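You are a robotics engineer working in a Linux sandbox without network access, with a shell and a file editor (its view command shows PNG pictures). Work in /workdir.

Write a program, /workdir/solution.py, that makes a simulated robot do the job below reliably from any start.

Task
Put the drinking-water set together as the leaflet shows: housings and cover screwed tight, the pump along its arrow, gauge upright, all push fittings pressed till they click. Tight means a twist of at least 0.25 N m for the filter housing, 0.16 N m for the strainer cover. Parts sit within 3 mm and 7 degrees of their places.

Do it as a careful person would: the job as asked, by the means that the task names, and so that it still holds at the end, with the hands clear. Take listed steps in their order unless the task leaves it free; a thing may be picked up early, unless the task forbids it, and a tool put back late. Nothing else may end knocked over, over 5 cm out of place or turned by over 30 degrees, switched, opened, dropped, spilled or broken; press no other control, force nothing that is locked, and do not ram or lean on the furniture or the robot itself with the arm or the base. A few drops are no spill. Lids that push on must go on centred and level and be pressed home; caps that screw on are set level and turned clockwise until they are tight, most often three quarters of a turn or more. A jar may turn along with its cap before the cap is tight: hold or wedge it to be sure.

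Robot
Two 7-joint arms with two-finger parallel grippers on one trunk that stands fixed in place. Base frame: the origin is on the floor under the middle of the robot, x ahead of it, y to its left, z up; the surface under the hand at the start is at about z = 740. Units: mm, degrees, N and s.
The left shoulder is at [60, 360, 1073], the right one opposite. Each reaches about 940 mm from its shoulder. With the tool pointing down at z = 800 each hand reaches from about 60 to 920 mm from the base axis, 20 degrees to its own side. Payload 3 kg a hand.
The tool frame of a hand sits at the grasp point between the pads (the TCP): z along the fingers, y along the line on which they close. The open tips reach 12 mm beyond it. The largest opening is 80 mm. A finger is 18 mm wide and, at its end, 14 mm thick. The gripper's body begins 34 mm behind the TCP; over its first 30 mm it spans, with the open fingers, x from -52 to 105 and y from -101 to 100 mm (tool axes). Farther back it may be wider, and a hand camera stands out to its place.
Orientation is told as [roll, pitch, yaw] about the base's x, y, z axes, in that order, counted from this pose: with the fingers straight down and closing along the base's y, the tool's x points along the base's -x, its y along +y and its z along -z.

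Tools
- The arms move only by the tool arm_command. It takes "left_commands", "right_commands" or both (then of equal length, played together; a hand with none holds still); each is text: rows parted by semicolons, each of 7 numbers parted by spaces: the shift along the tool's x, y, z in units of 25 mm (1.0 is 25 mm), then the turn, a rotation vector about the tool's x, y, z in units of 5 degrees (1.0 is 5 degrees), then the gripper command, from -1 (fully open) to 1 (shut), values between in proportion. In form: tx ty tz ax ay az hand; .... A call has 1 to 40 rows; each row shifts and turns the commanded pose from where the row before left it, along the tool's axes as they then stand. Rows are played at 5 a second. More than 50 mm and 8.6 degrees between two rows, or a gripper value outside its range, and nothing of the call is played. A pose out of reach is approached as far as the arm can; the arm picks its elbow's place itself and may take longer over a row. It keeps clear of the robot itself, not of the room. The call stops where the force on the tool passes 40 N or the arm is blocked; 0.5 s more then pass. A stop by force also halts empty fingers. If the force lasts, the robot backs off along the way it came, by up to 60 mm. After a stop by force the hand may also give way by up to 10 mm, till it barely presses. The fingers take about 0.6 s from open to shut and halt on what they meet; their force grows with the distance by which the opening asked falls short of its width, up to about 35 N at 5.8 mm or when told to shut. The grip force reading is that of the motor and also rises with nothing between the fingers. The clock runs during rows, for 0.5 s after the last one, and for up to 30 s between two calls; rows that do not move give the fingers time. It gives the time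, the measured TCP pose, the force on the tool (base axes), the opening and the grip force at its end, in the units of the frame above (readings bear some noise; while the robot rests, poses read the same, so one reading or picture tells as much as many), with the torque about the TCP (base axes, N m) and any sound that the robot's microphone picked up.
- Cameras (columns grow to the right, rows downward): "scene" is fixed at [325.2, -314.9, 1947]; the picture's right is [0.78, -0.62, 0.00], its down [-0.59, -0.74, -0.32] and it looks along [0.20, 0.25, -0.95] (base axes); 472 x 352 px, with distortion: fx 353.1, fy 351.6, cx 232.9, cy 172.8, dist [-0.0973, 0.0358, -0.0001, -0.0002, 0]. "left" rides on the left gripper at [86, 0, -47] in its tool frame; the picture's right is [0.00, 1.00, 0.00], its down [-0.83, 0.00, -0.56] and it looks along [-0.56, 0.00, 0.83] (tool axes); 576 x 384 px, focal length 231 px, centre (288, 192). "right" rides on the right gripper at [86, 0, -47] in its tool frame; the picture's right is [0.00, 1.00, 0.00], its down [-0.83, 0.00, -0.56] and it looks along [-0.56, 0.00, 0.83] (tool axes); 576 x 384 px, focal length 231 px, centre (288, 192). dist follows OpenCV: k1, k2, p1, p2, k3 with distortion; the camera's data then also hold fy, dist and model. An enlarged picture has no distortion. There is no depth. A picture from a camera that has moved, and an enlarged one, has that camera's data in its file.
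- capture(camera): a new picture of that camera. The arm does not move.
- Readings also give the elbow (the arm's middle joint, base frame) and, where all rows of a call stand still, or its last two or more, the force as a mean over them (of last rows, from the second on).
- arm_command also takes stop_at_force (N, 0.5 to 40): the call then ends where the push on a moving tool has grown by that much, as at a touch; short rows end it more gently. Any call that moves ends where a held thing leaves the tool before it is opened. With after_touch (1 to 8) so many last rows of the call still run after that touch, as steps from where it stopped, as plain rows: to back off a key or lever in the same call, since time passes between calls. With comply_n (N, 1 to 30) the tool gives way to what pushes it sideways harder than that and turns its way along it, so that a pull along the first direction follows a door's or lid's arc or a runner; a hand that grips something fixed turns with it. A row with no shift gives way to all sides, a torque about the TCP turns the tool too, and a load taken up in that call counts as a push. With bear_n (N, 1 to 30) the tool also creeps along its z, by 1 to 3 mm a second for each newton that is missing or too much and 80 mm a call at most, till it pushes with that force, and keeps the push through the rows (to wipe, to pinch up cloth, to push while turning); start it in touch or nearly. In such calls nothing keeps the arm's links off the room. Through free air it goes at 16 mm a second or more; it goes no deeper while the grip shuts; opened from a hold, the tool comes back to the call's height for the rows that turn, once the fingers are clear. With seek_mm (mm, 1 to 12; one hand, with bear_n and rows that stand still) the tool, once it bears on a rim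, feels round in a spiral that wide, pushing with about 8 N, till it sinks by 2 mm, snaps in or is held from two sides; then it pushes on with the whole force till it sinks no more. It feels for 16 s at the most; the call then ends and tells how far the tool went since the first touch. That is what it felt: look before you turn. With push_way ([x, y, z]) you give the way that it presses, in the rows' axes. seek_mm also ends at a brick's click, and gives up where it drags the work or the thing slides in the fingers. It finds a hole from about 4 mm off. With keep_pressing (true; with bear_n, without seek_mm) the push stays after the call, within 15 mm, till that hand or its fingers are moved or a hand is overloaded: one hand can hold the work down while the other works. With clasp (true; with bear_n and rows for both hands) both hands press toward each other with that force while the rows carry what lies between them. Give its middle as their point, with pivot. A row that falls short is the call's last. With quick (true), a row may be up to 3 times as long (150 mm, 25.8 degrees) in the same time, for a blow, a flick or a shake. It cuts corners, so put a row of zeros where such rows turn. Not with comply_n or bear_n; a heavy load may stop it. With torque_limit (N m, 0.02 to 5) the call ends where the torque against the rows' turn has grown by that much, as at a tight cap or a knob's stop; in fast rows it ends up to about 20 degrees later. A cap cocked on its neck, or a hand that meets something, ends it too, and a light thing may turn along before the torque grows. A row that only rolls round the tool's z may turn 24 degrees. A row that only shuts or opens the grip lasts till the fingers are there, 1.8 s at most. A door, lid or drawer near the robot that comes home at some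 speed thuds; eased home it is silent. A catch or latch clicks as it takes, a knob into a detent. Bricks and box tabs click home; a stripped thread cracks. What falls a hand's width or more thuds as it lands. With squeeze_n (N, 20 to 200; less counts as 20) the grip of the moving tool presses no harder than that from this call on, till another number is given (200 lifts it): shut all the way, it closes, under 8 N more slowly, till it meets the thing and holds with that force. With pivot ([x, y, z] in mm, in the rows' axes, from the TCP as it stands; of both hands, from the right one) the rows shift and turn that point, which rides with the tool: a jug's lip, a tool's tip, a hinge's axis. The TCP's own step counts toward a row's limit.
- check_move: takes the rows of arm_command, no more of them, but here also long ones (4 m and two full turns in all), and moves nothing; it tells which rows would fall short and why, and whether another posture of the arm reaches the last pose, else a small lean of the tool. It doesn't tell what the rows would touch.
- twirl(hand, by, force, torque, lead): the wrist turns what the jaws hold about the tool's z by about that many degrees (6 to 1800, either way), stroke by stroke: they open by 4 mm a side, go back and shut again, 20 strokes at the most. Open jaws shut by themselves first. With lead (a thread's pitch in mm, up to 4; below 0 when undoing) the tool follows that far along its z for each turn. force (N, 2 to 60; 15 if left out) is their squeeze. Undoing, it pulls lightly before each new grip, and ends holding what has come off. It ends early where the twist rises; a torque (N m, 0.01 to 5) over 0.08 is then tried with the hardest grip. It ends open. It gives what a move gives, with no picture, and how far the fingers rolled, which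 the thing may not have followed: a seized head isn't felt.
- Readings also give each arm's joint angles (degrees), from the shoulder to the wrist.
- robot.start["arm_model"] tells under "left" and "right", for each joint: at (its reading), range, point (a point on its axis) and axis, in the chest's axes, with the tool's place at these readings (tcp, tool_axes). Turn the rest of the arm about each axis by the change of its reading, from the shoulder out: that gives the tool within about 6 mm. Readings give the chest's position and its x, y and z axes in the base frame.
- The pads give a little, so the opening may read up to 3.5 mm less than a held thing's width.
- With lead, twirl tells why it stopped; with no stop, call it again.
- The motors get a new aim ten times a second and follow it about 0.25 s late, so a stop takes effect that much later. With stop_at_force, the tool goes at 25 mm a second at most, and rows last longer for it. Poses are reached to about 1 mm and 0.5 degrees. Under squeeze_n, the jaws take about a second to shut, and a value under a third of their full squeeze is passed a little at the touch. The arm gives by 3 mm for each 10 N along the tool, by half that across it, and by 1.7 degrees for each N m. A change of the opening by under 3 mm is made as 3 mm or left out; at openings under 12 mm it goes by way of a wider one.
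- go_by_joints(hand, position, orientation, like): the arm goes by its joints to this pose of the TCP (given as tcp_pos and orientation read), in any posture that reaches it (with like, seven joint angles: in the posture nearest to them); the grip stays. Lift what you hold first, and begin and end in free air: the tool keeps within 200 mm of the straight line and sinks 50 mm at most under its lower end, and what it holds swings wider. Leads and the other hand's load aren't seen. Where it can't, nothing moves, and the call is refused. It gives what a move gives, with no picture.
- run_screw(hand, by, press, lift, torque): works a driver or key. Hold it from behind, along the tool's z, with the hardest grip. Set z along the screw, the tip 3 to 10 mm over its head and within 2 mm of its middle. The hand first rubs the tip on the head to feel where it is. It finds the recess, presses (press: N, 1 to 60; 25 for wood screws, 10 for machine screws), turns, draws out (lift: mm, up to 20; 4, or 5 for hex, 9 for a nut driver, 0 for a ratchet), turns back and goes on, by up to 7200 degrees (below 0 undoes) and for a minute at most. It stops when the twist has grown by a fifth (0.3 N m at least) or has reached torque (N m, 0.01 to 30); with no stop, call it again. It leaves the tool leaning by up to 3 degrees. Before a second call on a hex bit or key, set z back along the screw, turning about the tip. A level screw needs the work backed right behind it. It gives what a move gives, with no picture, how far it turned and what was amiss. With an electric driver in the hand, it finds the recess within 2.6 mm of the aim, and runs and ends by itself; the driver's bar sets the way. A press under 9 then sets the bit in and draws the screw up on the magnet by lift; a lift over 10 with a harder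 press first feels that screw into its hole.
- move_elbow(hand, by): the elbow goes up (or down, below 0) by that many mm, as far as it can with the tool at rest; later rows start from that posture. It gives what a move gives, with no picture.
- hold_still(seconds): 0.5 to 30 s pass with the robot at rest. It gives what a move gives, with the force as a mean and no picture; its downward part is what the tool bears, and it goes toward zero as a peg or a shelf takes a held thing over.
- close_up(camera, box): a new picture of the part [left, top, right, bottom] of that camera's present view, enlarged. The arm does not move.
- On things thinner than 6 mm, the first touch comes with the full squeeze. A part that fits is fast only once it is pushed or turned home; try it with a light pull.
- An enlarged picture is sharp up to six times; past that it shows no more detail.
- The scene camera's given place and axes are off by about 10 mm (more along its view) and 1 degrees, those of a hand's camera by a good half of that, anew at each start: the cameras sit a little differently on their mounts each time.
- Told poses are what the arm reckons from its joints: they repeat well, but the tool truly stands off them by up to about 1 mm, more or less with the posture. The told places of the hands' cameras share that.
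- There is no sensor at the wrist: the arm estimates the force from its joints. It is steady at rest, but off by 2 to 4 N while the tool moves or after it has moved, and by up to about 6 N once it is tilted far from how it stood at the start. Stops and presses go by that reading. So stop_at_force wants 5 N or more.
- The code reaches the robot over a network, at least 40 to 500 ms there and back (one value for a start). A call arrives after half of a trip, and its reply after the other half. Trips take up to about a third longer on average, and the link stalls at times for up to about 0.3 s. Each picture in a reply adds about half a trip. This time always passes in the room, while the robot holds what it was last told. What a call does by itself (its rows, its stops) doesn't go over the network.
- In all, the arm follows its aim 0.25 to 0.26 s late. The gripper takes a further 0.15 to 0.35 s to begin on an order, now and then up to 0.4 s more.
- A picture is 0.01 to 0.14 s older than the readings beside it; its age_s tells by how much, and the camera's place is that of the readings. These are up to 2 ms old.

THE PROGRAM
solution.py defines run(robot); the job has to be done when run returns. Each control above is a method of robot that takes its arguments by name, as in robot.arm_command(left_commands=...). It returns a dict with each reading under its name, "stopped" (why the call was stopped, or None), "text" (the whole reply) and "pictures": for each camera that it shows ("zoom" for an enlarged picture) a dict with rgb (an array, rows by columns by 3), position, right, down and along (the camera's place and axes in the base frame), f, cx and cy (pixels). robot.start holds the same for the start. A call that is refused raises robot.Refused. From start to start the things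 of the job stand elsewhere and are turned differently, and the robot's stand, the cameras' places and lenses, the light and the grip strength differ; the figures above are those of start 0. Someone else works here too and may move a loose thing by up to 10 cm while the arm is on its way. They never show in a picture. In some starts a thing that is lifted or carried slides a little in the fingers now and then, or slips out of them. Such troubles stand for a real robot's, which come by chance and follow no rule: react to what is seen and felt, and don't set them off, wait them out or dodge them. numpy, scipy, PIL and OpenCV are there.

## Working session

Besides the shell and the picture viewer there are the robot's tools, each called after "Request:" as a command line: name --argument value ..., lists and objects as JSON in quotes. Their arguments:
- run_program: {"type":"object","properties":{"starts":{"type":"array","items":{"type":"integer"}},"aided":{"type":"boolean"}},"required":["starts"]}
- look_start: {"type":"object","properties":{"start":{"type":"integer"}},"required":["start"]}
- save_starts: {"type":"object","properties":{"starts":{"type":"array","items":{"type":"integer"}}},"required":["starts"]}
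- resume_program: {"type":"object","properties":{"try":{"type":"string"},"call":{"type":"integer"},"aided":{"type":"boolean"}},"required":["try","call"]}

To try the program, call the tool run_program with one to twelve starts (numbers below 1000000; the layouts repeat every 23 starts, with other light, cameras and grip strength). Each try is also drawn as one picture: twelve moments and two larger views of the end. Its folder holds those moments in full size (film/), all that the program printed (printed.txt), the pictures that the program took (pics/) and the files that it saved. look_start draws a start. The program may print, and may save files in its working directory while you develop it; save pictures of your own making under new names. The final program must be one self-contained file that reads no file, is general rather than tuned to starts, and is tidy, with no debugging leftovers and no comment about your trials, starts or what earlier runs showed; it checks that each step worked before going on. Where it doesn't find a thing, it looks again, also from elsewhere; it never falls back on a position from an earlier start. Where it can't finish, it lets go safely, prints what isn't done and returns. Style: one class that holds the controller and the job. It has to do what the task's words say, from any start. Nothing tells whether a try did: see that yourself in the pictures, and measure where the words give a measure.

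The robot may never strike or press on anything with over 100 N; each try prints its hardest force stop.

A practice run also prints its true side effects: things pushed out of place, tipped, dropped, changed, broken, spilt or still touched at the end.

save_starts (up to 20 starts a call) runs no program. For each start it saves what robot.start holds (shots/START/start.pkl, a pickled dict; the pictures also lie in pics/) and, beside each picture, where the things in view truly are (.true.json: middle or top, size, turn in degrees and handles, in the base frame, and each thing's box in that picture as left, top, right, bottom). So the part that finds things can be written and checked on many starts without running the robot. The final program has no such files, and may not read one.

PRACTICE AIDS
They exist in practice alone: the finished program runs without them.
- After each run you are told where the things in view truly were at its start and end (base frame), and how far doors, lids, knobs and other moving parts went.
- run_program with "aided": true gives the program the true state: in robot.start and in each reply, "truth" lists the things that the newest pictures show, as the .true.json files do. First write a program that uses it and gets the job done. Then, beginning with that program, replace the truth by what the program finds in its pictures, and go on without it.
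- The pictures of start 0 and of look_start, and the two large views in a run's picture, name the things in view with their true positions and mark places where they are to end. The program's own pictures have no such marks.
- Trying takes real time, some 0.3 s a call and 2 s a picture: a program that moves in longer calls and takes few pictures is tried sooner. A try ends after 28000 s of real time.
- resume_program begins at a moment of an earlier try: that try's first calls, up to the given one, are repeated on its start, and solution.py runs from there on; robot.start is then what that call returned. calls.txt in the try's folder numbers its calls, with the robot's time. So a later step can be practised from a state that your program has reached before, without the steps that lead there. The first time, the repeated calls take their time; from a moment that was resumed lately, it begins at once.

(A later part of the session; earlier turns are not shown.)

```bash
cd /workdir && cat src/00_head.py src/10_geom.py src/20_models.py
```

```text
"""Puts the drinking-water set together as its leaflet shows.

Parts are found and measured by fitting their shapes to the hand cameras' pictures. A small planner
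picks grasps, and regrasps on the table, that the arms reach without touching anything else.
Units are mm, degrees and N; poses are 4 x 4 matrices in the base frame.
"""
from types import SimpleNamespace as Record

import cv2
import numpy as np
from scipy.optimize import least_squares
from scipy.spatial.transform import Rotation

# ---------------------------------------------------------------- poses

X, Y, Z = np.eye(3)
DOWN = np.diag([-1.0, 1.0, -1.0])
inverse = np.linalg.inv


def turn(vector):
    """Rotation matrix (or matrices) of a rotation vector in degrees."""
    return Rotation.from_rotvec(np.radians(vector)).as_matrix()


def turn_of(matrix):
    return np.degrees(Rotation.from_matrix(matrix).as_rotvec())


def pose(place=(0, 0, 0), axes=np.eye(3)):
    place, axes = np.asarray(place, float), np.asarray(axes, float)
    result = np.zeros(np.broadcast_shapes(place.shape[:-1], axes.shape[:-2]) + (4, 4))
    result[..., :3, :3], result[..., :3, 3], result[..., 3, 3] = axes, place, 1
    return result


def carry(frame, points):
    """Points of a frame (or of each of many frames) in the frame's parent."""
    points = np.asarray(points, float)
    place = frame[..., :3, 3] if points.ndim == 1 else frame[..., None, :3, 3]
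    return points @ np.swapaxes(frame[..., :3, :3], -1, -2) + place


def shifted(frame, by):
    return pose(frame[..., :3, 3] + by, frame[..., :3, :3])


def nudge(step):
    """The small motion [shift, turn]."""
    return pose(step[:3], turn(step[3:6]))


def norm(vectors):
    return np.linalg.norm(vectors, axis=-1)


def unit(vectors):
    return vectors / np.maximum(norm(vectors), 1e-9)[..., None]


def angle_between(a, b):
    return np.degrees(np.arccos(np.clip(np.sum(unit(a) * unit(b), -1), -1, 1)))


def is_near(a, b, distance, angle):
    """Whether two poses differ by no more than a distance and an angle."""
    return norm(a[:3, 3] - b[:3, 3]) <= distance and norm(turn_of(a[:3, :3].T @ b[:3, :3])) <= angle


def heading(vector):
    return np.degrees(np.arctan2(vector[..., 1], vector[..., 0]))


def wrap(angle):
    return (angle + 180) % 360 - 180


# ---------------------------------------------------------------- shapes

def rod(colour, radius, start, end, at=(0, 0), axis=2, taper=None, rims=(0, 1)):
    """A cylinder along a main axis; with taper, the radius at its end, a cone."""
    radii = radius, radius if taper is None else taper
    centre = np.insert(np.array(at, float), axis, (start + end) / 2)
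    half = np.insert(np.full(2, float(max(radii))), axis, (end - start) / 2)
    ends = [circle(radii[i], np.insert(np.array(at, float), axis, (start, end)[i]), axis) for i in (0, 1)]
    return Record(colour=colour, centre=centre, half=half, axis=axis, radii=radii,
                  rims=[ends[i] for i in rims], corners=np.vstack(ends))


def block(colour, xs, ys, zs):
    low, high = np.array([xs, ys, zs], float).T
    corners = np.where(np.indices((2, 2, 2)).reshape(3, -1).T, high, low)
    return Record(colour=colour, centre=(low + high) / 2, half=(high - low) / 2, axis=None, corners=corners)


def circle(radius, centre, axis=2, count=24):
    angles = np.linspace(0, 2 * np.pi, count, endpoint=False)
    return np.insert(radius * np.c_[np.cos(angles), np.sin(angles)], axis, 0, axis=1) + centre


def spot(colour, radius, centre, facing=1):
    """A round mark or hole on a level face."""
    return Record(colour=colour, corners=circle(radius, centre), facing=facing, round=True)


def patch(colour, corners, height):
    """A flat mark on an upper face."""
    corners = np.array([(x, y, height) for x, y in corners], float)
    return Record(colour=colour, corners=corners, facing=1, round=False)


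def along_line(a, b, spacing):
    count = max(2, int(round(norm(b - a) / spacing)))
    return a + (np.arange(count)[:, None] + 0.5) / count * (b - a), np.tile(unit(b - a), (count, 1))


def along_circle(corners, spacing):
    centre = corners.mean(0)
    u, v = corners[0] - centre, corners[len(corners) // 4] - centre
    angles = np.linspace(0, 2 * np.pi, max(10, int(round(2 * np.pi * norm(u) / spacing))), endpoint=False)[:, None]
    return centre + np.cos(angles) * u + np.sin(angles) * v, unit(np.cos(angles) * v - np.sin(angles) * u)


def shape(solids, marks=(), spacing=2.0, clear=False):
    """A rigid thing of solids and flat marks, with points and tangents along its fixed edges."""
    edges = []
    for solid in solids:
        if solid.axis is None:
            edges += [along_line(solid.corners[i], solid.corners[i | bit], spacing)
                      for i in range(8) for bit in (1, 2, 4) if not i & bit]
        else:
            edges += [along_circle(rim, spacing) for rim in solid.rims]
    for mark in marks:
        mark.bearer = np.argmin([distance_to([solid], mark.corners).max() for solid in solids])
        if mark.round:
            edges.append(along_circle(mark.corners, spacing))
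        else:
            edges += [along_line(a, b, spacing) for a, b in zip(mark.corners, np.roll(mark.corners, 1, 0))]
    hull = np.vstack([solid.corners for solid in solids])
    low, high = hull.min(0), hull.max(0)
    return Record(solids=solids, marks=marks, spacing=spacing, clear=clear, hull=hull,
                  middle=(low + high) / 2, reach=norm(hull - (low + high) / 2).max(),
                  points=np.vstack([e[0] for e in edges]), tangents=np.vstack([e[1] for e in edges]))


def crossing(solid, starts, rays, shrink=0.0):
    """How far along each ray it enters a solid and how far it leaves it; it misses where the first is greater."""
    starts, rays, half = starts - solid.centre, rays + 1e-7, np.maximum(solid.half - shrink, 0.05)
    a, b = (-half - starts) / rays, (half - starts) / rays
    enter, leave = np.minimum(a, b).max(-1), np.maximum(a, b).min(-1)
    if solid.axis is not None:
        s, d = np.delete(starts, solid.axis, -1), np.delete(rays, solid.axis, -1)
        square = (d * d).sum(-1)
        nearest = -(s * d).sum(-1) / square
        room = (min(solid.radii) - shrink) ** 2 - ((s + nearest[..., None] * d) ** 2).sum(-1)
        span = np.sign(room) * np.sqrt(np.abs(room) / square)
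        enter, leave = np.maximum(enter, nearest - span), np.minimum(leave, nearest + span)
    return enter, leave


def hidden(solids, points, eye):
    """Which points have one of the solids between themselves and the eye."""
    result = np.zeros(len(points), bool)
    for solid in solids:
        enter, leave = crossing(solid, points, eye - points, 0.3)
        result |= np.maximum(enter, 0) < np.minimum(leave, 1)
    return result


def outline(model, eye):
    """Points and tangents of a shape's edges and of its round solids' flanks as seen from the eye."""
    points, tangents = [model.points], [model.tangents]
    for solid in model.solids:
        if solid.axis is None or solid.half[solid.axis] < 0.9:
            continue
        axis = np.eye(3)[solid.axis]
        toward = (eye - solid.centre) * (1 - axis)
        cosine = np.mean(solid.radii) / max(norm(toward), 1e-6)
        if cosine < 0.9:
            for side in (-1, 1):
                out = cosine * unit(toward) + side * np.sqrt(1 - cosine ** 2) * np.cross(axis, unit(toward))
                line = along_line(solid.centre - axis * solid.half + solid.radii[0] * out,
                                  solid.centre + axis * solid.half + solid.radii[1] * out, model.spacing)
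                points.append(line[0])
                tangents.append(line[1])
    return np.vstack(points), np.vstack(tangents)


def distance_to(solids, points):
    """Signed distance of points from the nearest of the solids."""
    result = np.full(points.shape[:-1], np.inf)
    for solid in solids:
        offset = np.abs(points - solid.centre)
        if solid.axis is None:
            excess = offset - solid.half
        else:
            u, v = (i for i in range(3) if i != solid.axis)
            excess = np.stack([np.hypot(offset[..., u], offset[..., v]) - max(solid.radii),
                               offset[..., solid.axis] - solid.half[solid.axis]], -1)
        result = np.minimum(result, norm(np.maximum(excess, 0)) + np.minimum(excess.max(-1), 0))
    return result


# ---------------------------------------------------------------- the set

TABLE = 740.0
PLATE_TOP = TABLE + 23
BACK, FRONT = 42.0, -45.0
HEADS = [(BACK, 88.0), (BACK, 0.0), (BACK, -88.0)]
STRAINER, GAUGE_SOCKET, INLET, OUTLET = (FRONT, 137.0), (FRONT, -140.0), (BACK, 152.0), (BACK, -152.0)
RISERS = [(FRONT, 83.0), (FRONT, -83.0)]


def arrow(x, half, neck, barb, shaft, height):
    """A red arrow that points along -y."""
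    side = [(x + barb, -neck), (x + shaft, -neck), (x + shaft, half)]
    return patch("red", [(x, -half)] + side + [(2 * x - u, v) for u, v in side[::-1]], height)


def plate_shape():
    """The base plate: origin in the middle of its top, x away from the robot."""
    solids = [block("white", (-84.5, 84.5), (-179.3, 179.3), (-23, 0))]
    marks = []
    for at in HEADS:
        solids += [rod("white", 21, 0, 21, at), rod("white", 5, 21, 36, at, rims=()),
                   rod("white", 5, 36, 39, at, taper=3, rims=(1,))]
    solids += [rod("white", 13.9, 0, 12.6, STRAINER), rod("white", 8, 12.6, 24, STRAINER, rims=()),
               rod("white", 8, 24, 27, STRAINER, taper=6.2, rims=(1,))]
    for at, height in ((INLET, 20), (OUTLET, 20), (GAUGE_SOCKET, 20), (RISERS[0], 50), (RISERS[1], 50)):
        solids.append(rod("grey", 8.8, 0, height, at))
        marks.append(spot("black", 4.8, (*at, height)))
    for side in (-1, 1):
        solids += [block("grey", sorted((FRONT + side * 23, FRONT + side * 26)), (-47, 47), (0, 8)),
                   block("grey", (FRONT - 23, FRONT + 23), sorted((side * 44, side * 47)), (0, 8))]
    return shape(solids, marks, 3.0)


def tube_shape(colour, radius, bore, height, side=None, hole="black"):
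    solids = [rod(side or colour, radius, 0, height)]
    marks = [spot(colour, radius, (0, 0, height)), spot(colour, radius, (0, 0, 0), -1)] if side else []
    return shape(solids, marks + [spot(hole, bore, (0, 0, height)), spot(hole, bore, (0, 0, 0), -1)])


def cup_shape(radius, bore, height):
    return shape([rod("clear", radius, 0, height - 2.3), rod("clear", radius, height - 2.3, height, taper=radius - 3.6, rims=(1,)),
                  rod("clear", bore, 0, height - 4.9)], clear=True)


def stem(at=(0, 0)):
    return [rod("white", 3.3, 0, 2.2, at, taper=4.6), rod("white", 4.6, 2.2, 14, at, rims=(1,))]


def pump_shape():
    solids = [block("black", (-22, 22), (-43, 43), (0, 4)), block("black", (-17.5, 17.5), (10, 42), (4, 30)),
              rod("grey", 13, -40, 10, (0, 19.5), axis=1), block("black", (-11, 11), (-40, 40), (29, 36))]
    solids += [rod("grey", 9, 36, 50, (0, y)) for y in (-28, 28)]
    marks = [spot("black", 4.9, (0, y, 50)) for y in (-28, 28)]
    marks += [patch("white", [(-9.3, -17.3), (9.3, -17.3), (9.3, 17.3), (-9.3, 17.3)], 36), arrow(0, 15.4, 1.8, 8.1, 2.5, 36)]
    return shape(solids, marks)


def link_shape():
    solids = [rod("blue", 5, -13.4, 13.4, (0, 30), axis=1, rims=())]
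    for side in (-1, 1):
        at = (0, side * 27.5)
        solids += stem(at) + [rod("white", 8, 14, 36.7, at), rod("white", 8, 36.7, 39, at, taper=5.5, rims=(1,)),
                              rod("white", 7.5, *sorted((side * 13.4, side * 27.5)), (0, 30), axis=1, rims=(int(side < 0),))]
    return shape(solids, spacing=1.5)


def tail_shape(colour):
    barbs = [rod(colour, 5.5, z, z + 5, taper=4.4) for z in (32, 37, 42)]
    return shape(stem() + [rod(colour, 9, 14, 28), rod(colour, 4.4, 28, 32, rims=(0,))] + barbs, spacing=1.0)


def gauge_shape():
    solids = stem() + [rod("grey", 7, 14, 22.5), rod("black", 19, 22.5, 37.5), rod("black", 19, 37.5, 39, taper=17.1, rims=())]
    label = patch("blue", [(-15.2, -4.8), (-10.2, -4.8), (-10.2, 4.8), (-15.2, 4.8)], 39)
    needle = patch("black", [(0.4, 0.4), (-0.4, -0.4), (-11.2, 10.6), (-10.6, 11.2)], 39)
    return shape(solids, [spot("white", 17.1, (0, 0, 39)), spot("black", 2, (0, 0, 39)), label, needle], 1.2)


PLATE = plate_shape()
UPRIGHT, LYING, OVERTURNED = np.eye(3), turn(90 * Y), turn(180 * Y)


def grasps(width, opening, ways, offset=0.0, turns=(0,), roll=0, cost=0.0, ease=10):
    """Tool poses in a part's frame. ways: leans from the part's axis, each with the TCP's height on that axis.

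    From leans of 35 degrees on, the TCP stands off the axis, so that the fingertips clear the table when the part lies.
    """
    return [Record(frame=pose(axes=turn(spin * Z)) @ pose((-offset * (lean > 35), 0, height), turn(-lean * Y) @ DOWN @ turn((flip + roll) * Z)),
                   width=width, opening=opening, release=min(width + ease, opening), cost=cost)
            for lean, height in ways for spin in turns for flip in (0, 180)]


def kind(name, model, rests, spins=1, level=TABLE, solids=None, holds=(), lays=1, squeeze=200, presses=()):
    """A sort of thing.

    rests: the ways it can lie, the usual one first; lays: how many of them it may be put down in;
    spins: how often it repeats about its z; level: what it is expected on; holds: its grasps;
    presses: the points by which it is pressed home; plain: the share of its edges that has to show for it to count as seen.
    """
    return Record(name=name, shape=model, rests=rests, spins=spins, level=level, solids=solids or model.solids,
                  holds=holds, lays=lays, squeeze=squeeze, presses=presses, plain=0.22 if model.clear else 0.3)


ROUND = 24
BASE = kind("base plate", PLATE, [UPRIGHT], solids=PLATE.solids + [block("white", (-14, 14), (-205, 205), (-23, -15))])
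LEAFLET = kind("leaflet", shape([block("paper", (0, 1), (-211, 211), (0, 302))], spacing=6), [turn(30 * Y)],
               solids=[block("paper", (-2, 14), (-216, 216), (-2, 306))])
BOARD = kind("board", shape([block("wood", (-48.5, 48.5), (-101.5, 101.5), (0, 17))], spacing=4), [UPRIGHT], 2)
RACK = kind("rack", shape([block("wood", (-123, 123), ys, (0, 8)) for ys in ((-15, -9), (9, 15))], spacing=4), [UPRIGHT], 2)
RING = kind("seal ring", tube_shape("red", 29, 22.8, 5, hole="grey"), [UPRIGHT], ROUND, TABLE + 8,
            holds=grasps(42, 70, [(0, 6.2), (15, 8), (30, 9), (44, 9)], ease=24) + grasps(42, 70, [(0, 13.6), (15, 15.5)], cost=6, ease=24))
CARTRIDGES = [kind(colour + " cartridge", tube_shape(colour, 17, 5.56, 70, side), [UPRIGHT, LYING], ROUND, squeeze=20,
                   holds=grasps(34, 54, [(0, 55), (15, 55), (30, 55), (45, 54), (58, 52), (90, 35)])
                   + grasps(34, 43, [(0, 60), (20, 62), (45, 60), (90, 35), (125, 16)], 4, cost=2))
              for colour, side in (("white", "pale"), ("black", None), ("orange", None))]
HOUSING = kind("filter housing", cup_shape(27.5, 23, 105), [LYING, UPRIGHT, OVERTURNED], ROUND, lays=2,
               holds=grasps(55, 78, [(0, 88), (20, 88), (42, 86), (55, 84), (90, 52)])
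               + grasps(55, 66, [(42, 86), (65, 80), (90, 52), (90, 25), (90, 80), (115, 25), (138, 19)], 6, cost=2)
               + grasps(55, 72, [(48, 93), (132, 12)], 7, cost=3))
MESH = kind("strainer mesh", tube_shape("black", 11.4, 8.8, 34), [UPRIGHT, LYING], ROUND, squeeze=20,
            holds=grasps(23, 44, [(0, 27), (15, 28), (30, 29), (45, 26), (90, 17)], 5.5)
            + grasps(23, 31, [(0, 36), (20, 37), (45, 31), (90, 17), (130, 10)], 5.5, cost=2))
COVER = kind("strainer cover", cup_shape(20, 15, 56), [LYING, UPRIGHT, OVERTURNED], ROUND, lays=2,
             holds=grasps(40, 62, [(0, 46), (20, 44), (42, 42), (55, 40), (90, 28)])
             + grasps(40, 50, [(42, 42), (65, 36), (90, 28), (115, 20), (138, 14)], 6, cost=2) + grasps(56, 70, [(90, 28)], 13, roll=90, cost=3))
PUMP = kind("pump", pump_shape(), [UPRIGHT, turn(99 * Y), turn(-99 * Y)], presses=[(0, 0, 36)],
            holds=grasps(74, 80, [(0, 49.5)]) + grasps(74, 80, [(15, 51), (30, 52), (48, 52)], turns=(0, 180), cost=0.5)
            + grasps(22, 48, [(0, 42), (15, 43), (30, 44)], turns=(90, -90), cost=2))
LINK = kind("link pipe", link_shape(), [LYING, UPRIGHT, OVERTURNED], 2, presses=[(0, 0, 35), (0, 27.5, 39), (0, -27.5, 39)],
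            holds=grasps(71, 80, [(0, 30), (40, 28), (48, 28), (56, 28), (72, 27), (108, 24), (130, 23)], 9) + grasps(71, 80, [(90, 26)], 6)
            + grasps(12, 28, [(90, 30)], 6, roll=90, cost=2) + grasps(12, 28, [(90, 30)], 10, turns=(-35, -18, 18, 35), roll=90, cost=3))
TAILS = [kind(colour + " hose tail", tail_shape(colour), [LYING, UPRIGHT, OVERTURNED], ROUND, presses=[(0, 0, 47)],
              holds=grasps(18, 40, [(0, 30), (40, 25), (48, 25), (56, 25), (72, 23), (108, 20), (130, 19)], 8) + grasps(18, 40, [(90, 21)], 5)
              + grasps(18, 26, [(45, 25), (90, 21), (130, 19)], 8, cost=2) + grasps(47, 60, [(90, 23.5)], 9, roll=90, cost=3))
         for colour in ("blue", "green")]
GAUGE = kind("gauge", gauge_shape(), [UPRIGHT, OVERTURNED, LYING, turn(55 * Y)], presses=[(0, 0, 39)],
             holds=grasps(38, 58, [(0, 33)], turns=range(0, 180, 15)) + grasps(38, 58, [(18, 34), (34, 35), (50, 35)], turns=range(0, 360, 20), cost=0.3)
             + grasps(38, 58, [(90, 30), (140, 28)], cost=2))


def fitting(sort, at, seat, entry, finish=None, torque=0.0, release=None):
    """A step of the leaflet. Heights of the part's foot over the plate: at home, at first contact and where it is let go."""
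    return Record(sort=sort, at=at, seat=seat, entry=entry, finish=finish, torque=torque, release=seat if release is None else release)


STEPS = ([fitting(RING, at, 0, 39, release=16) for at in HEADS]
         + [fitting(sort, at, 21, 39) for sort, at in zip(CARTRIDGES, HEADS)]
         + [fitting(HOUSING, at, 6, 91, "screw", 0.5, release=15) for at in HEADS]
         + [fitting(MESH, STRAINER, 15, 27), fitting(COVER, STRAINER, 1, 49, "screw", 0.35, release=10), fitting(PUMP, (FRONT, 0), 1, 8, "press", release=2)]
         + [fitting(LINK, (FRONT, y), 37, 52, "press", release=41) for y in (55.5, -55.5)]
         + [fitting(sort, at, 6, 20, "press", release=10) for sort, at in zip(TAILS + [GAUGE], (INLET, OUTLET, GAUGE_SOCKET))])
STEPS = [Record(**vars(step), number=number) for number, step in enumerate(STEPS)]
THREAD_PITCH, RING_SQUASHED = 3.0, 35.5


def last_step(sort):
    return [step for step in STEPS if step.sort is sort][-1]


def finger_solids(opening, margin=0.0):
    """The two fingers in the tool's frame."""
    return [block("hand", (-width - margin, width + margin), sorted((side * (opening / 2 + inner - margin), side * (opening / 2 + outer + margin))),
                  (back - margin, front + margin))
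            for side in (-1, 1) for width, inner, outer, back, front in ((9, 0, 14, -8, 12), (10, 2, 21, -22, -8), (11, 7, 27, -36, -22))]
```

```bash
cd /workdir && cat src/30_fit.py src/40_find.py
```

```text
# ---------------------------------------------------------------- fitting shapes to edges

TONES = np.array([[0.30, 0.59, 0.11], [0.9, -0.75, -0.15], [-0.3, -0.6, 0.9]], np.float32)


def make_view(picture, mount):
    """A picture with its camera's pose, corrected by the mount's error."""
    axes = np.array([picture["right"], picture["down"], picture["along"]]).T
    told = pose(picture["position"], Rotation.from_matrix(axes).as_matrix())
    rgb = np.asarray(picture["rgb"], np.float32)
    return Record(told=told, camera=told @ mount, f=picture["f"], centre=np.array([picture["cx"], picture["cy"]]) - 0.5,
                  rgb=rgb, tones=cv2.GaussianBlur(rgb @ TONES.T, (0, 0), 0.7), blockers=[])


def pixels(view, points, camera=None):
    camera = view.camera if camera is None else camera
    local = (points - camera[:3, 3]) @ camera[:3, :3]
    return view.centre + view.f * local[..., :2] / np.maximum(local[..., 2:], 1)


def on_level(view, spots, height):
    """Where the rays through pixels meet a level."""
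    spots = (np.asarray(spots, float) - view.centre) / view.f
    rays = np.concatenate([spots, np.ones_like(spots[..., :1])], -1) @ view.camera[:3, :3].T
    eye = view.camera[:3, 3]
    return eye + rays * (height - eye[2]) / np.minimum(rays[..., 2:], -1e-3)


def in_picture(view, spots, border=3):
    return np.all((spots > border) & (spots < np.array(view.rgb.shape[1::-1]) - 1 - border), -1)


def blocked(view, points):
    """Which points lie behind one of the view's blockers (solids and their pose)."""
    result = np.zeros(len(points), bool)
    for solids, frame in view.blockers:
        back = inverse(frame)
        result |= hidden(solids, carry(back, points), carry(back, view.camera[:3, 3]))
    return result


def seen_edges(view, model, frame):
    """The visible edge points of a shape at a pose, with their pixels and normals in the picture."""
    eye = carry(inverse(frame), view.camera[:3, 3])
    points, tangents = outline(model, eye)
    spots = pixels(view, carry(frame, points))
    along = pixels(view, carry(frame, points + 0.1 * tangents)) - spots
    scale = view.f / norm(points - eye)
    keep = in_picture(view, spots) & (norm(along) > 0.03 * scale)
    if not model.clear:
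        keep[keep] = ~hidden(model.solids, points[keep], eye)
    keep[keep] = ~blocked(view, carry(frame, points[keep]))
    return Record(points=points[keep], spots=spots[keep], normals=unit(along[keep])[:, ::-1] * (1, -1),
                  scale=view.f / norm(model.middle - eye), keep=keep)


def find_steps(view, edges, span, contrast):
    """For each edge point the offsets (mm) and weights of the clearest colour steps along its normal."""
    stride = max(0.5, span * edges.scale / 40)
    offsets = np.arange(-span * edges.scale - 3 * stride - 2, span * edges.scale + 3 * stride + 2, stride)
    line = edges.spots[:, None] + offsets[:, None] * edges.normals[:, None]
    profile = 0
    for side in (-2, -1, 0, 1, 2):
        grid = (line + side * max(0.7, stride) * edges.normals[:, None, ::-1] * (1, -1)).astype(np.float32)
        profile = profile + cv2.remap(view.tones, grid, None, cv2.INTER_LINEAR, borderMode=cv2.BORDER_REPLICATE) / 5
    gap = max(1, int(round(1 / stride)))
    slope = norm(profile[:, 2 * gap:] - profile[:, :-2 * gap])
    before, here, after = slope[:, :-2], slope[:, 1:-1], slope[:, 2:]
    peaks = np.where((here > before) & (here >= after), here, 0)
    fine = 0.5 * (before - after) / np.minimum(before - 2 * here + after, -1e-6)
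    places = (offsets[gap + 1:-gap - 1] + stride * np.clip(fine, -1, 1)) / edges.scale
    best = np.argsort(-peaks, 1)[:, :5]
    strength = np.take_along_axis(peaks, best, 1)
    return np.take_along_axis(places, best, 1), strength ** 2 / (strength ** 2 + contrast ** 2)


def agreement(places, weights, offsets, width):
    return weights * np.exp(-0.5 * ((places - offsets[..., None]) / width) ** 2)


def fit_edges(views, model, arrange, spread, spans=(6, 3, 1.5), contrast=12.0, guesses=300, start=None):
    """Finds the parameters at which a shape's edges lie on colour steps in all views.

    arrange(parameters, view) gives the shape's pose and the camera's; the parameters are expected
    within their spread of zero. Returns them, their uncertainty and the share of edges that agree.
    """
    spread = np.asarray(spread, float)
    values, random = np.zeros(len(spread)) if start is None else start, np.random.default_rng(0)
    result = Record(values=values, doubt=np.diag(spread ** 2), score=0.0, count=0)
    for stage, span in enumerate(spans):
        rates, places, weights, floor = [], [], [], []
        for view in views:
            frame, camera = arrange(values, view)
            edges = seen_edges(Record(**{**vars(view), "camera": camera}), model, frame)
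            if len(edges.points) < 4:
                continue
            columns = []
            for step in np.diag(spread):
                frame, camera = arrange(values + 1e-3 * step, view)
                moved = pixels(view, carry(frame, edges.points), camera) - edges.spots
                columns.append((moved * edges.normals).sum(1) / edges.scale * 1e3)
            found = find_steps(view, edges, span, contrast)
            rates.append(np.array(columns).T)
            places.append(found[0])
            weights.append(found[1])
            floor.append(np.full(len(edges.points), 0.5 / edges.scale))
        if not rates:
            return result
        rates, places, weights, floor = (np.concatenate(x) for x in (rates, places, weights, floor))
        so_far, change = values / spread, np.zeros(len(spread))
        if stage == 0 and guesses:
            trials = random.normal(size=(guesses, len(spread))) * random.uniform(0, 1.3, (guesses, 1))
            some = slice(None, None, max(1, len(rates) // 400))
            marks = agreement(places[some], weights[some], trials @ rates[some].T, span / 5).max(2).mean(1)
            change = trials[np.argmax(marks - 0.004 * (trials ** 2).sum(1))]
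        for width in np.geomspace(span / 4, span / 8, 8):
            width = np.hypot(width, floor)
            likely = agreement(places, weights, rates @ change, width[:, None])
            share = likely / (likely.sum(1, keepdims=True) + 0.25)
            trust = 0.15 / width ** 2
            matrix = rates.T @ (rates * (trust * share.sum(1))[:, None]) + np.eye(len(spread))
            change = np.linalg.solve(matrix, rates.T @ (trust * (share * places).sum(1)) - so_far)
        values = values + change * spread
        score = agreement(places, weights, rates @ change, np.hypot(0.3, floor)[:, None]).max(1).mean()
        result = Record(values=values, doubt=np.linalg.inv(matrix) * np.outer(spread, spread), score=score, count=len(rates))
    return result


def fit_pose(views, model, frame, spread, axes=None, pivot=None, **options):
    """Fits a shape's pose near a guess; spread is for shifts and turns along the axes, about the pivot."""
    spread = np.maximum(np.asarray(spread, float), 1e-3)
    about = pose(carry(frame, model.middle) if pivot is None else pivot, np.eye(3) if axes is None else axes)
    local = inverse(about) @ frame
    result = fit_edges(views, model, lambda values, view: (about @ nudge(values) @ local, view.camera), spread, **options)
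    result.frame = about @ nudge(result.values) @ local
    return result


# ---------------------------------------------------------------- finding things

def plan_view(view, height, low, high, step):
    """The picture as laid on a level, rows along x and columns along y; where it is valid; the points."""
    xs, ys = (np.arange(a, b, step) for a, b in zip(low, high))
    points = np.stack([*np.meshgrid(xs, ys, indexing="ij"), np.full((len(xs), len(ys)), height)], -1)
    spots = pixels(view, points).astype(np.float32)
    valid = in_picture(view, spots) & (cv2.remap(covered(view), spots, None, cv2.INTER_NEAREST) == 0)
    return cv2.remap(view.rgb, spots, None, cv2.INTER_LINEAR), valid, points


def fill(image, spots, value):
    spots = np.clip(spots, -4000, 4000)
    cv2.fillConvexPoly(image, cv2.convexHull(np.round(spots * 8).astype(np.int32)), value, shift=3)


def covered(view):
    """The pixels that the view's blockers cover."""
    mask = np.zeros(view.rgb.shape[:2], np.uint8)
    for solids, frame in view.blockers:
        for solid in solids:
            fill(mask, pixels(view, carry(frame, solid.corners)), 1)
    return mask


def find_plate(view):
    """A first guess of the plate's pose, from its pale outline and the dark frame of its tray."""
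    step = 3.0
    plan, valid, points = plan_view(view, PLATE_TOP, (380, -480), (960, 420), step)
    pale = np.where(valid, np.log(plan.min(2) + 20), np.nan)
    grid = np.stack([*np.meshgrid(*[np.arange(-75, 76) * step] * 2, indexing="ij"), np.zeros((151, 151))], -1)
    rises = {(axis, sign): cv2.dilate(np.clip(np.nan_to_num(np.roll(pale, sign, axis) - np.roll(pale, -sign, axis)), 0, 0.15), np.ones((4, 4)))
             for axis in (0, 1) for sign in (-1, 1)}
    best, frame = 0.0, None
    for yaw in range(-16, 17, 2):
        score = 0
        for centre, half in (((0, 0), PLATE.solids[0].half[:2]), ((FRONT, 0), (23, 44))):
            local = (grid @ turn(yaw * Z))[..., :2] - centre
            for (axis, sign), rise in rises.items():
                line = (np.abs(sign * local[..., axis] - half[axis]) < step / 2) & (np.abs(local[..., 1 - axis]) < half[1 - axis])
                score = score + cv2.filter2D(rise, -1, np.float32(line) / line.sum(), borderType=cv2.BORDER_CONSTANT)
        if score.max() > best:
            best, frame = score.max(), pose(points.reshape(-1, 3)[score.argmax()], turn(yaw * Z))
    return frame


MOUNT_SPREAD = np.array([7, 7, 7, 0.6, 0.6, 0.6])


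def calibrate(views, plate):
    """The plate's pose and the error of a camera's mount, from views of the plate from several sides."""
    fits = [fit_pose([view], PLATE, plate, (10, 10, 6, 0.7, 0.7, 1.2), spans=(20, 10, 5, 3), guesses=1500) for view in views]
    good = [(view, fit) for view, fit in zip(views, fits) if fit.score > 0.42]
    if len(good) < 3:
        return None

    def arrange(values, view):
        return plate @ nudge(values[:6]), view.told @ nudge(values[6:])

    def misses(values):
        gaps = [carry(inverse(arrange(values, view)[1]) @ arrange(values, view)[0], PLATE.hull[:8])
                - carry(inverse(view.camera) @ fit.frame, PLATE.hull[:8]) for view, fit in good]
        return np.r_[np.ravel(gaps) / 2, values / spread]

    spread = np.r_[20, 20, 0.5, 0.1, 0.1, 3, MOUNT_SPREAD]
    rough = least_squares(misses, np.zeros(12)).x
    fit = fit_edges([view for view, _ in good], PLATE, arrange, spread, spans=(4, 3, 2), start=rough, guesses=0)
    return Record(plate=plate @ nudge(fit.values[:6]), mount=nudge(fit.values[6:]), score=fit.score, values=fit.values, doubt=fit.doubt)


def resting(model, axes, middle, level):
    """The pose of a shape with these axes that rests on a level, its middle over a point."""
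    place = np.append(middle[:2] - (axes @ model.middle)[:2], level - (model.hull @ axes[2]).min())
    return pose(place, axes)


def ramp(values, low, high):
    return np.clip((values - low) / (high - low), 0, 1)


COLOURS = ["grey", "red", "orange", "wood", "blue", "green", "white", "black", "clear", "paper"]


def paint(view, bench):
    """Gives a view, for each pixel, how much it is of each colour (-1 to 1), judged against the bare table."""
    logs = np.log(cv2.GaussianBlur(view.rgb, (0, 0), 0.8) + 8)
    tones = np.stack([logs.mean(2), logs[..., 0] - logs[..., 1], logs[..., 2] - logs[..., 1]], -1)
    small = cv2.resize(tones, None, fx=0.125, fy=0.125, interpolation=cv2.INTER_NEAREST)
    grid = np.stack(np.meshgrid(*(np.arange(n) * 8 for n in small.shape[1::-1])), -1)
    ground = on_level(view, grid, TABLE)[..., :2]
    over = np.all((ground > bench[0]) & (ground < bench[1]), -1)
    view.free = (cv2.resize(np.uint8(over), tones.shape[1::-1], interpolation=cv2.INTER_NEAREST) > 0) & (covered(view) == 0)
    bare, u, v = view.free[::8, ::8], *np.moveaxis(grid / grid[-1, -1] * 2 - 1, -1, 0)
    terms = np.stack([u ** i * v ** j for i in range(5) for j in range(5 - i)], -1)
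    table = usual = np.median(small[bare] if bare.sum() > 20 else small.reshape(-1, 3), 0)
    for leeway in (3, 2, 1.5, 1, 1, 1, 1):
        weight = (bare * np.exp(-(((small - table) / (0.2, 0.03, 0.04) / leeway) ** 2).sum(-1)))[..., None]
        weighted = (terms * weight).reshape(-1, terms.shape[-1]).T
        smooth = usual + terms @ np.linalg.solve(weighted @ terms.reshape(weighted.T.shape) + 0.1 * np.eye(len(weighted)),
                                                 weighted @ (small - usual).reshape(-1, 3))
        table = smooth + cv2.GaussianBlur((small - smooth) * weight, (0, 0), 6) / (cv2.GaussianBlur(weight, (0, 0), 6)[..., None] + 0.02)
    light, a, b = np.moveaxis(tones - cv2.resize(table, tones.shape[1::-1]), -1, 0)
    vivid = np.hypot(a, b)
    red = ramp(a + 1.5 * b, 0.15, 0.4) * ramp(a, 0.3, 0.55)
    teal = cv2.GaussianBlur(np.clip(-a - 0.25 * np.maximum(b, 0), -0.02, 0.08), (0, 0), 1.5)
    streaks = cv2.GaussianBlur(np.abs(light - cv2.GaussianBlur(light, (0, 0), 2)), (0, 0), 2)
    teal += np.clip(streaks - 1.3 * np.percentile(streaks, 30), 0, 0.012) * ramp(teal, -0.002, 0.006)
    shares = [0.5 + 0 * a, red, ramp(a, 0.2, 0.42) * ramp(-b, 0.15, 0.35) * (1 - red), ramp(a, 0.09, 0.17) * ramp(-b, 0.15, 0.25) * (1 - red),
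              ramp(b - a, 0.3, 0.55) * ramp(-a, 0.05, 0.2) * ramp(b, 0.1, 0.25), ramp(-a, 0.12, 0.25) * ramp(-b, 0.12, 0.25),
              ramp(light, 0.05, 0.28) * ramp(vivid, 0.2, 0.12), ramp(-light, 0.25, 0.5) * ramp(vivid, 0.55, 0.35),
              ramp(teal, 0.008, 0.03) * ramp(np.abs(light), 0.6, 0.4) * ramp(vivid, 0.35, 0.25),
              ramp(a - b, 0.04, 0.1) * ramp(vivid, 0.35, 0.25)]
    view.colours = np.float32(np.stack(shares) * 2 - 1)


def render(view, model, frame, size, corner=(0, 0), scale=1.0):
    """The number of the colour that a shape shows in each pixel of a part of the picture; 255 beside it."""
    image = np.full(size[::-1], 255, np.uint8)
    eye = carry(inverse(frame), view.camera[:3, 3])
    for i in np.argsort([-norm(solid.centre - eye) for solid in model.solids]):
        marks = [mark for mark in model.marks if mark.bearer == i and (eye[2] - mark.corners[0, 2]) * mark.facing > 0]
        for face in [model.solids[i]] + marks:
            colour = face.colour.replace("pale", "grey" if abs(frame[2, 2]) > 0.5 else "white")
            fill(image, (pixels(view, carry(frame, face.corners)) - corner) * scale, COLOURS.index(colour))
    return image


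def evidence(views, model, frame):
    """How far the colours speak for a shape at a pose: in mm2 of its seen area, and as a share of that area."""
    gains, areas = 0.0, 0.0
    for view in views:
        spots = pixels(view, carry(frame, model.hull))
        scale = view.f / max((carry(frame, model.middle) - view.camera[:3, 3]) @ view.camera[:3, 2], 30)
        border = int(min(2 + 4 * scale, 25))
        low = np.maximum(spots.min(0).astype(int) - border, 0)
        high = np.minimum(spots.max(0).astype(int) + border + 1, view.rgb.shape[1::-1])
        window = slice(low[1], high[1]), slice(low[0], high[0])
        if np.any(high - low < 4) or not view.free[window].any():
            continue
        labels, free = render(view, model, frame, high - low, low), view.free[window]
        inside = np.uint8(labels < 255)
        counts = np.bincount((labels * inside).ravel(), minlength=len(COLOURS))
        counts[0] = 0
        if not counts.any():
            continue
        colours = view.colours[(slice(None), *window)]
        weights = (np.minimum(np.sqrt(counts.max() / np.maximum(counts, 1)), 3) * (counts > 0))[labels * inside] * free
        around = (cv2.dilate(inside, np.ones((2 * border - 1,) * 2)) > cv2.dilate(inside, np.ones((3, 3)))) & free
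        gain = (np.take_along_axis(colours, (labels * inside)[None], 0)[0] * weights).sum()
        gains += (gain - 0.7 * np.maximum(colours[counts > 0].max(0)[around], 0).sum()) / max(scale, 1.0) ** 2
        areas += weights.sum() / max(scale, 1.0) ** 2
    return Record(gain=gains, share=gains / (areas + 0.1 * model.reach ** 2))


def top_points(model, axes):
    """Points on the upper side of a resting shape, counted from its middle's foot, and their colours."""
    frame = resting(model, axes, np.zeros(2), 0)
    above = Record(camera=pose(1e4 * Z, DOWN), f=1e4, centre=np.array([150.0, 150.0]))
    labels = render(above, model, frame, (300, 300))
    inner = (cv2.erode(labels, np.ones((3, 3))) == cv2.dilate(labels, np.ones((3, 3)))) & (labels > 0) & (labels < 255)
    spots = np.random.default_rng(0).permutation(np.argwhere(inner))[:40]
    columns = on_level(above, spots[:, ::-1], 0)[:, None] + np.arange(120, 0, -1)[:, None] * Z
    first = np.argmax(distance_to(model.solids, carry(inverse(frame), columns)) < 0.5, 1)
    return columns[np.arange(len(spots)), first], labels[tuple(spots.T)]


def search(views, sort, rests, level, area, count=5):
    """Poses at which the views' colours speak for a thing of that sort, the likeliest first."""
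    step, model = 3.0, sort.shape
    grid = np.stack(np.meshgrid(*(np.arange(a, b, step) for a, b in zip(*area)), indexing="ij"), -1)
    rim_width = int(model.reach / step) + 2
    layers = {}

    def layer(colour, height):
        if (colour, height) not in layers:
            total, seen = 0, 0
            for view in views:
                spots = np.float32(pixels(view, np.dstack([grid, np.full(grid.shape[:2], level + height)])))
                free = cv2.remap(np.float32(view.free), spots, None, cv2.INTER_NEAREST)
                total, seen = total + free * cv2.remap(view.colours[colour], spots, None, cv2.INTER_LINEAR), seen + free
            layers[colour, height] = np.pad(total / np.maximum(seen, 1), rim_width)
        return layers[colour, height]

    guesses = []
    for rest in rests:
        points, labels = top_points(model, rest)
        heights = np.round(points[:, 2] / 5) * 5
        repeats = sort.spins if abs(rest[2, 2]) > 0.99 else 1
        yaws = np.arange(0, 360 / repeats, np.clip(500 / model.reach, 3, 15))
        scores = []
        for yaw in yaws:
            shifts = np.round(points @ turn(-yaw * Z) / step).astype(int) + rim_width
            scores.append(sum(layer(label, height)[i:i + grid.shape[0], j:j + grid.shape[1]]
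                              for (i, j, _), label, height in zip(shifts, labels, heights)) / len(points))
        best, which = np.max(scores, 0), np.argmax(scores, 0)
        for _ in range(3 * count):
            cell = np.unravel_index(best.argmax(), best.shape)
            if best[cell] < 0.05:
                break
            for back in (0, 180)[:1 + (repeats == 1)]:
                guesses.append(resting(model, turn((yaws[which[cell]] + back) * Z) @ rest, grid[cell], level))
            best[norm(grid - grid[cell]) < 0.6 * model.reach] = -1
    marks = np.array([evidence(views, model, frame).share for frame in guesses])
    found = [climb(views, model, guesses[i]) for i in np.argsort(-marks)[:count + 1]]
    return sorted((hit for hit in found if hit.share > 0.1), key=lambda hit: -hit.share)


def climb(views, model, frame):
    """Shifts and turns a resting pose for as long as its colours fit better."""
    best = evidence(views, model, frame)
    for size in (5.0, 2.0):
        for stride in np.diag([size, size, 0, 0, 0, 60 * size / model.reach])[[0, 1, 5] * 2]:
            for way in (stride, -stride):
                for _ in range(8):
                    about = pose(carry(frame, model.middle))
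                    moved = about @ nudge(way) @ inverse(about) @ frame
                    mark = evidence(views, model, moved)
                    if mark.gain <= best.gain + 1:
                        break
                    frame, best = moved, mark
    return Record(frame=frame, **vars(best))


def fit_part(views, sort, frame, spread, spans=(5, 2.5, 1.5), **options):
    return fit_pose(views, sort.shape, frame, spread, spans=spans, contrast=5 if sort.shape.clear else 12, **options)


def twins(sort, frame):
    """A pose and those that are easily taken for it."""
    middle = pose(sort.shape.middle)
    swap = X if sort.shape.clear else Z if sort is PUMP else None
    return [frame] + ([] if swap is None else [frame @ middle @ pose(axes=turn(180 * swap)) @ inverse(middle)])


def face_label(view, frame):
    """A gauge's pose, turned to where the blue label shows on its dial."""
    ring = np.array([circle(radius, (0, 0, 39), count=120) for radius in (11.5, 12.7, 14)])
    red, _, blue = cv2.remap(view.rgb, np.float32(pixels(view, carry(frame, ring))), None, cv2.INTER_LINEAR).mean(0).T
    blueness = np.maximum(blue - red - np.median(blue - red) - 10, 0) ** 2
    return frame @ pose(axes=turn(heading(-blueness @ ring[1]) * Z)) if blueness.sum() > 1000 else frame


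def match(views, sort, rests, level, area):
    """The pose that colours and edges speak for most, and whether it is beyond doubt; None if nothing fits."""
    hits = search(views, sort, rests, level, area)[:4]
    for hit in hits:
        fit = max((fit_part(views, sort, frame, (3, 3, 0.3, 0.2, 0.2, 5), (6, 3), guesses=100)
                   for frame in twins(sort, hit.frame)[:1 + sort.shape.clear]), key=lambda fit: fit.score)
        hit.frame, hit.score = fit.frame, fit.score
        hit.sure = hit.score > 0.2 and hit.share > 0.45 if sort.shape.clear else hit.score > 0.31 and hit.share > 0.25
    return max(hits, key=lambda hit: hit.share + 1.5 * hit.score, default=None)


def find_leaflet(views, plate):
    """The leaflet's pose; it leans somewhere behind the plate."""
    guesses = [plate @ pose((x, y, TABLE - PLATE_TOP), LEAFLET.rests[0]) for x in range(120, 360, 40) for y in range(-240, 241, 60)]
    best = max(guesses, key=lambda frame: evidence(views, LEAFLET.shape, frame).gain)
    return fit_part(views, LEAFLET, climb(views, LEAFLET.shape, best).frame, (6, 6, 0.1, 0.1, 0.1, 2), (12, 6, 3))


def set_aside(views, solids, frame):
    """Keeps the pixels of a known thing out of later searches."""
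    for view in views:
        mask = np.zeros(view.free.shape, np.uint8)
        for solid in solids:
            fill(mask, pixels(view, carry(frame, solid.corners)), 1)
        view.free &= cv2.dilate(mask, np.ones((3, 3))) == 0
```

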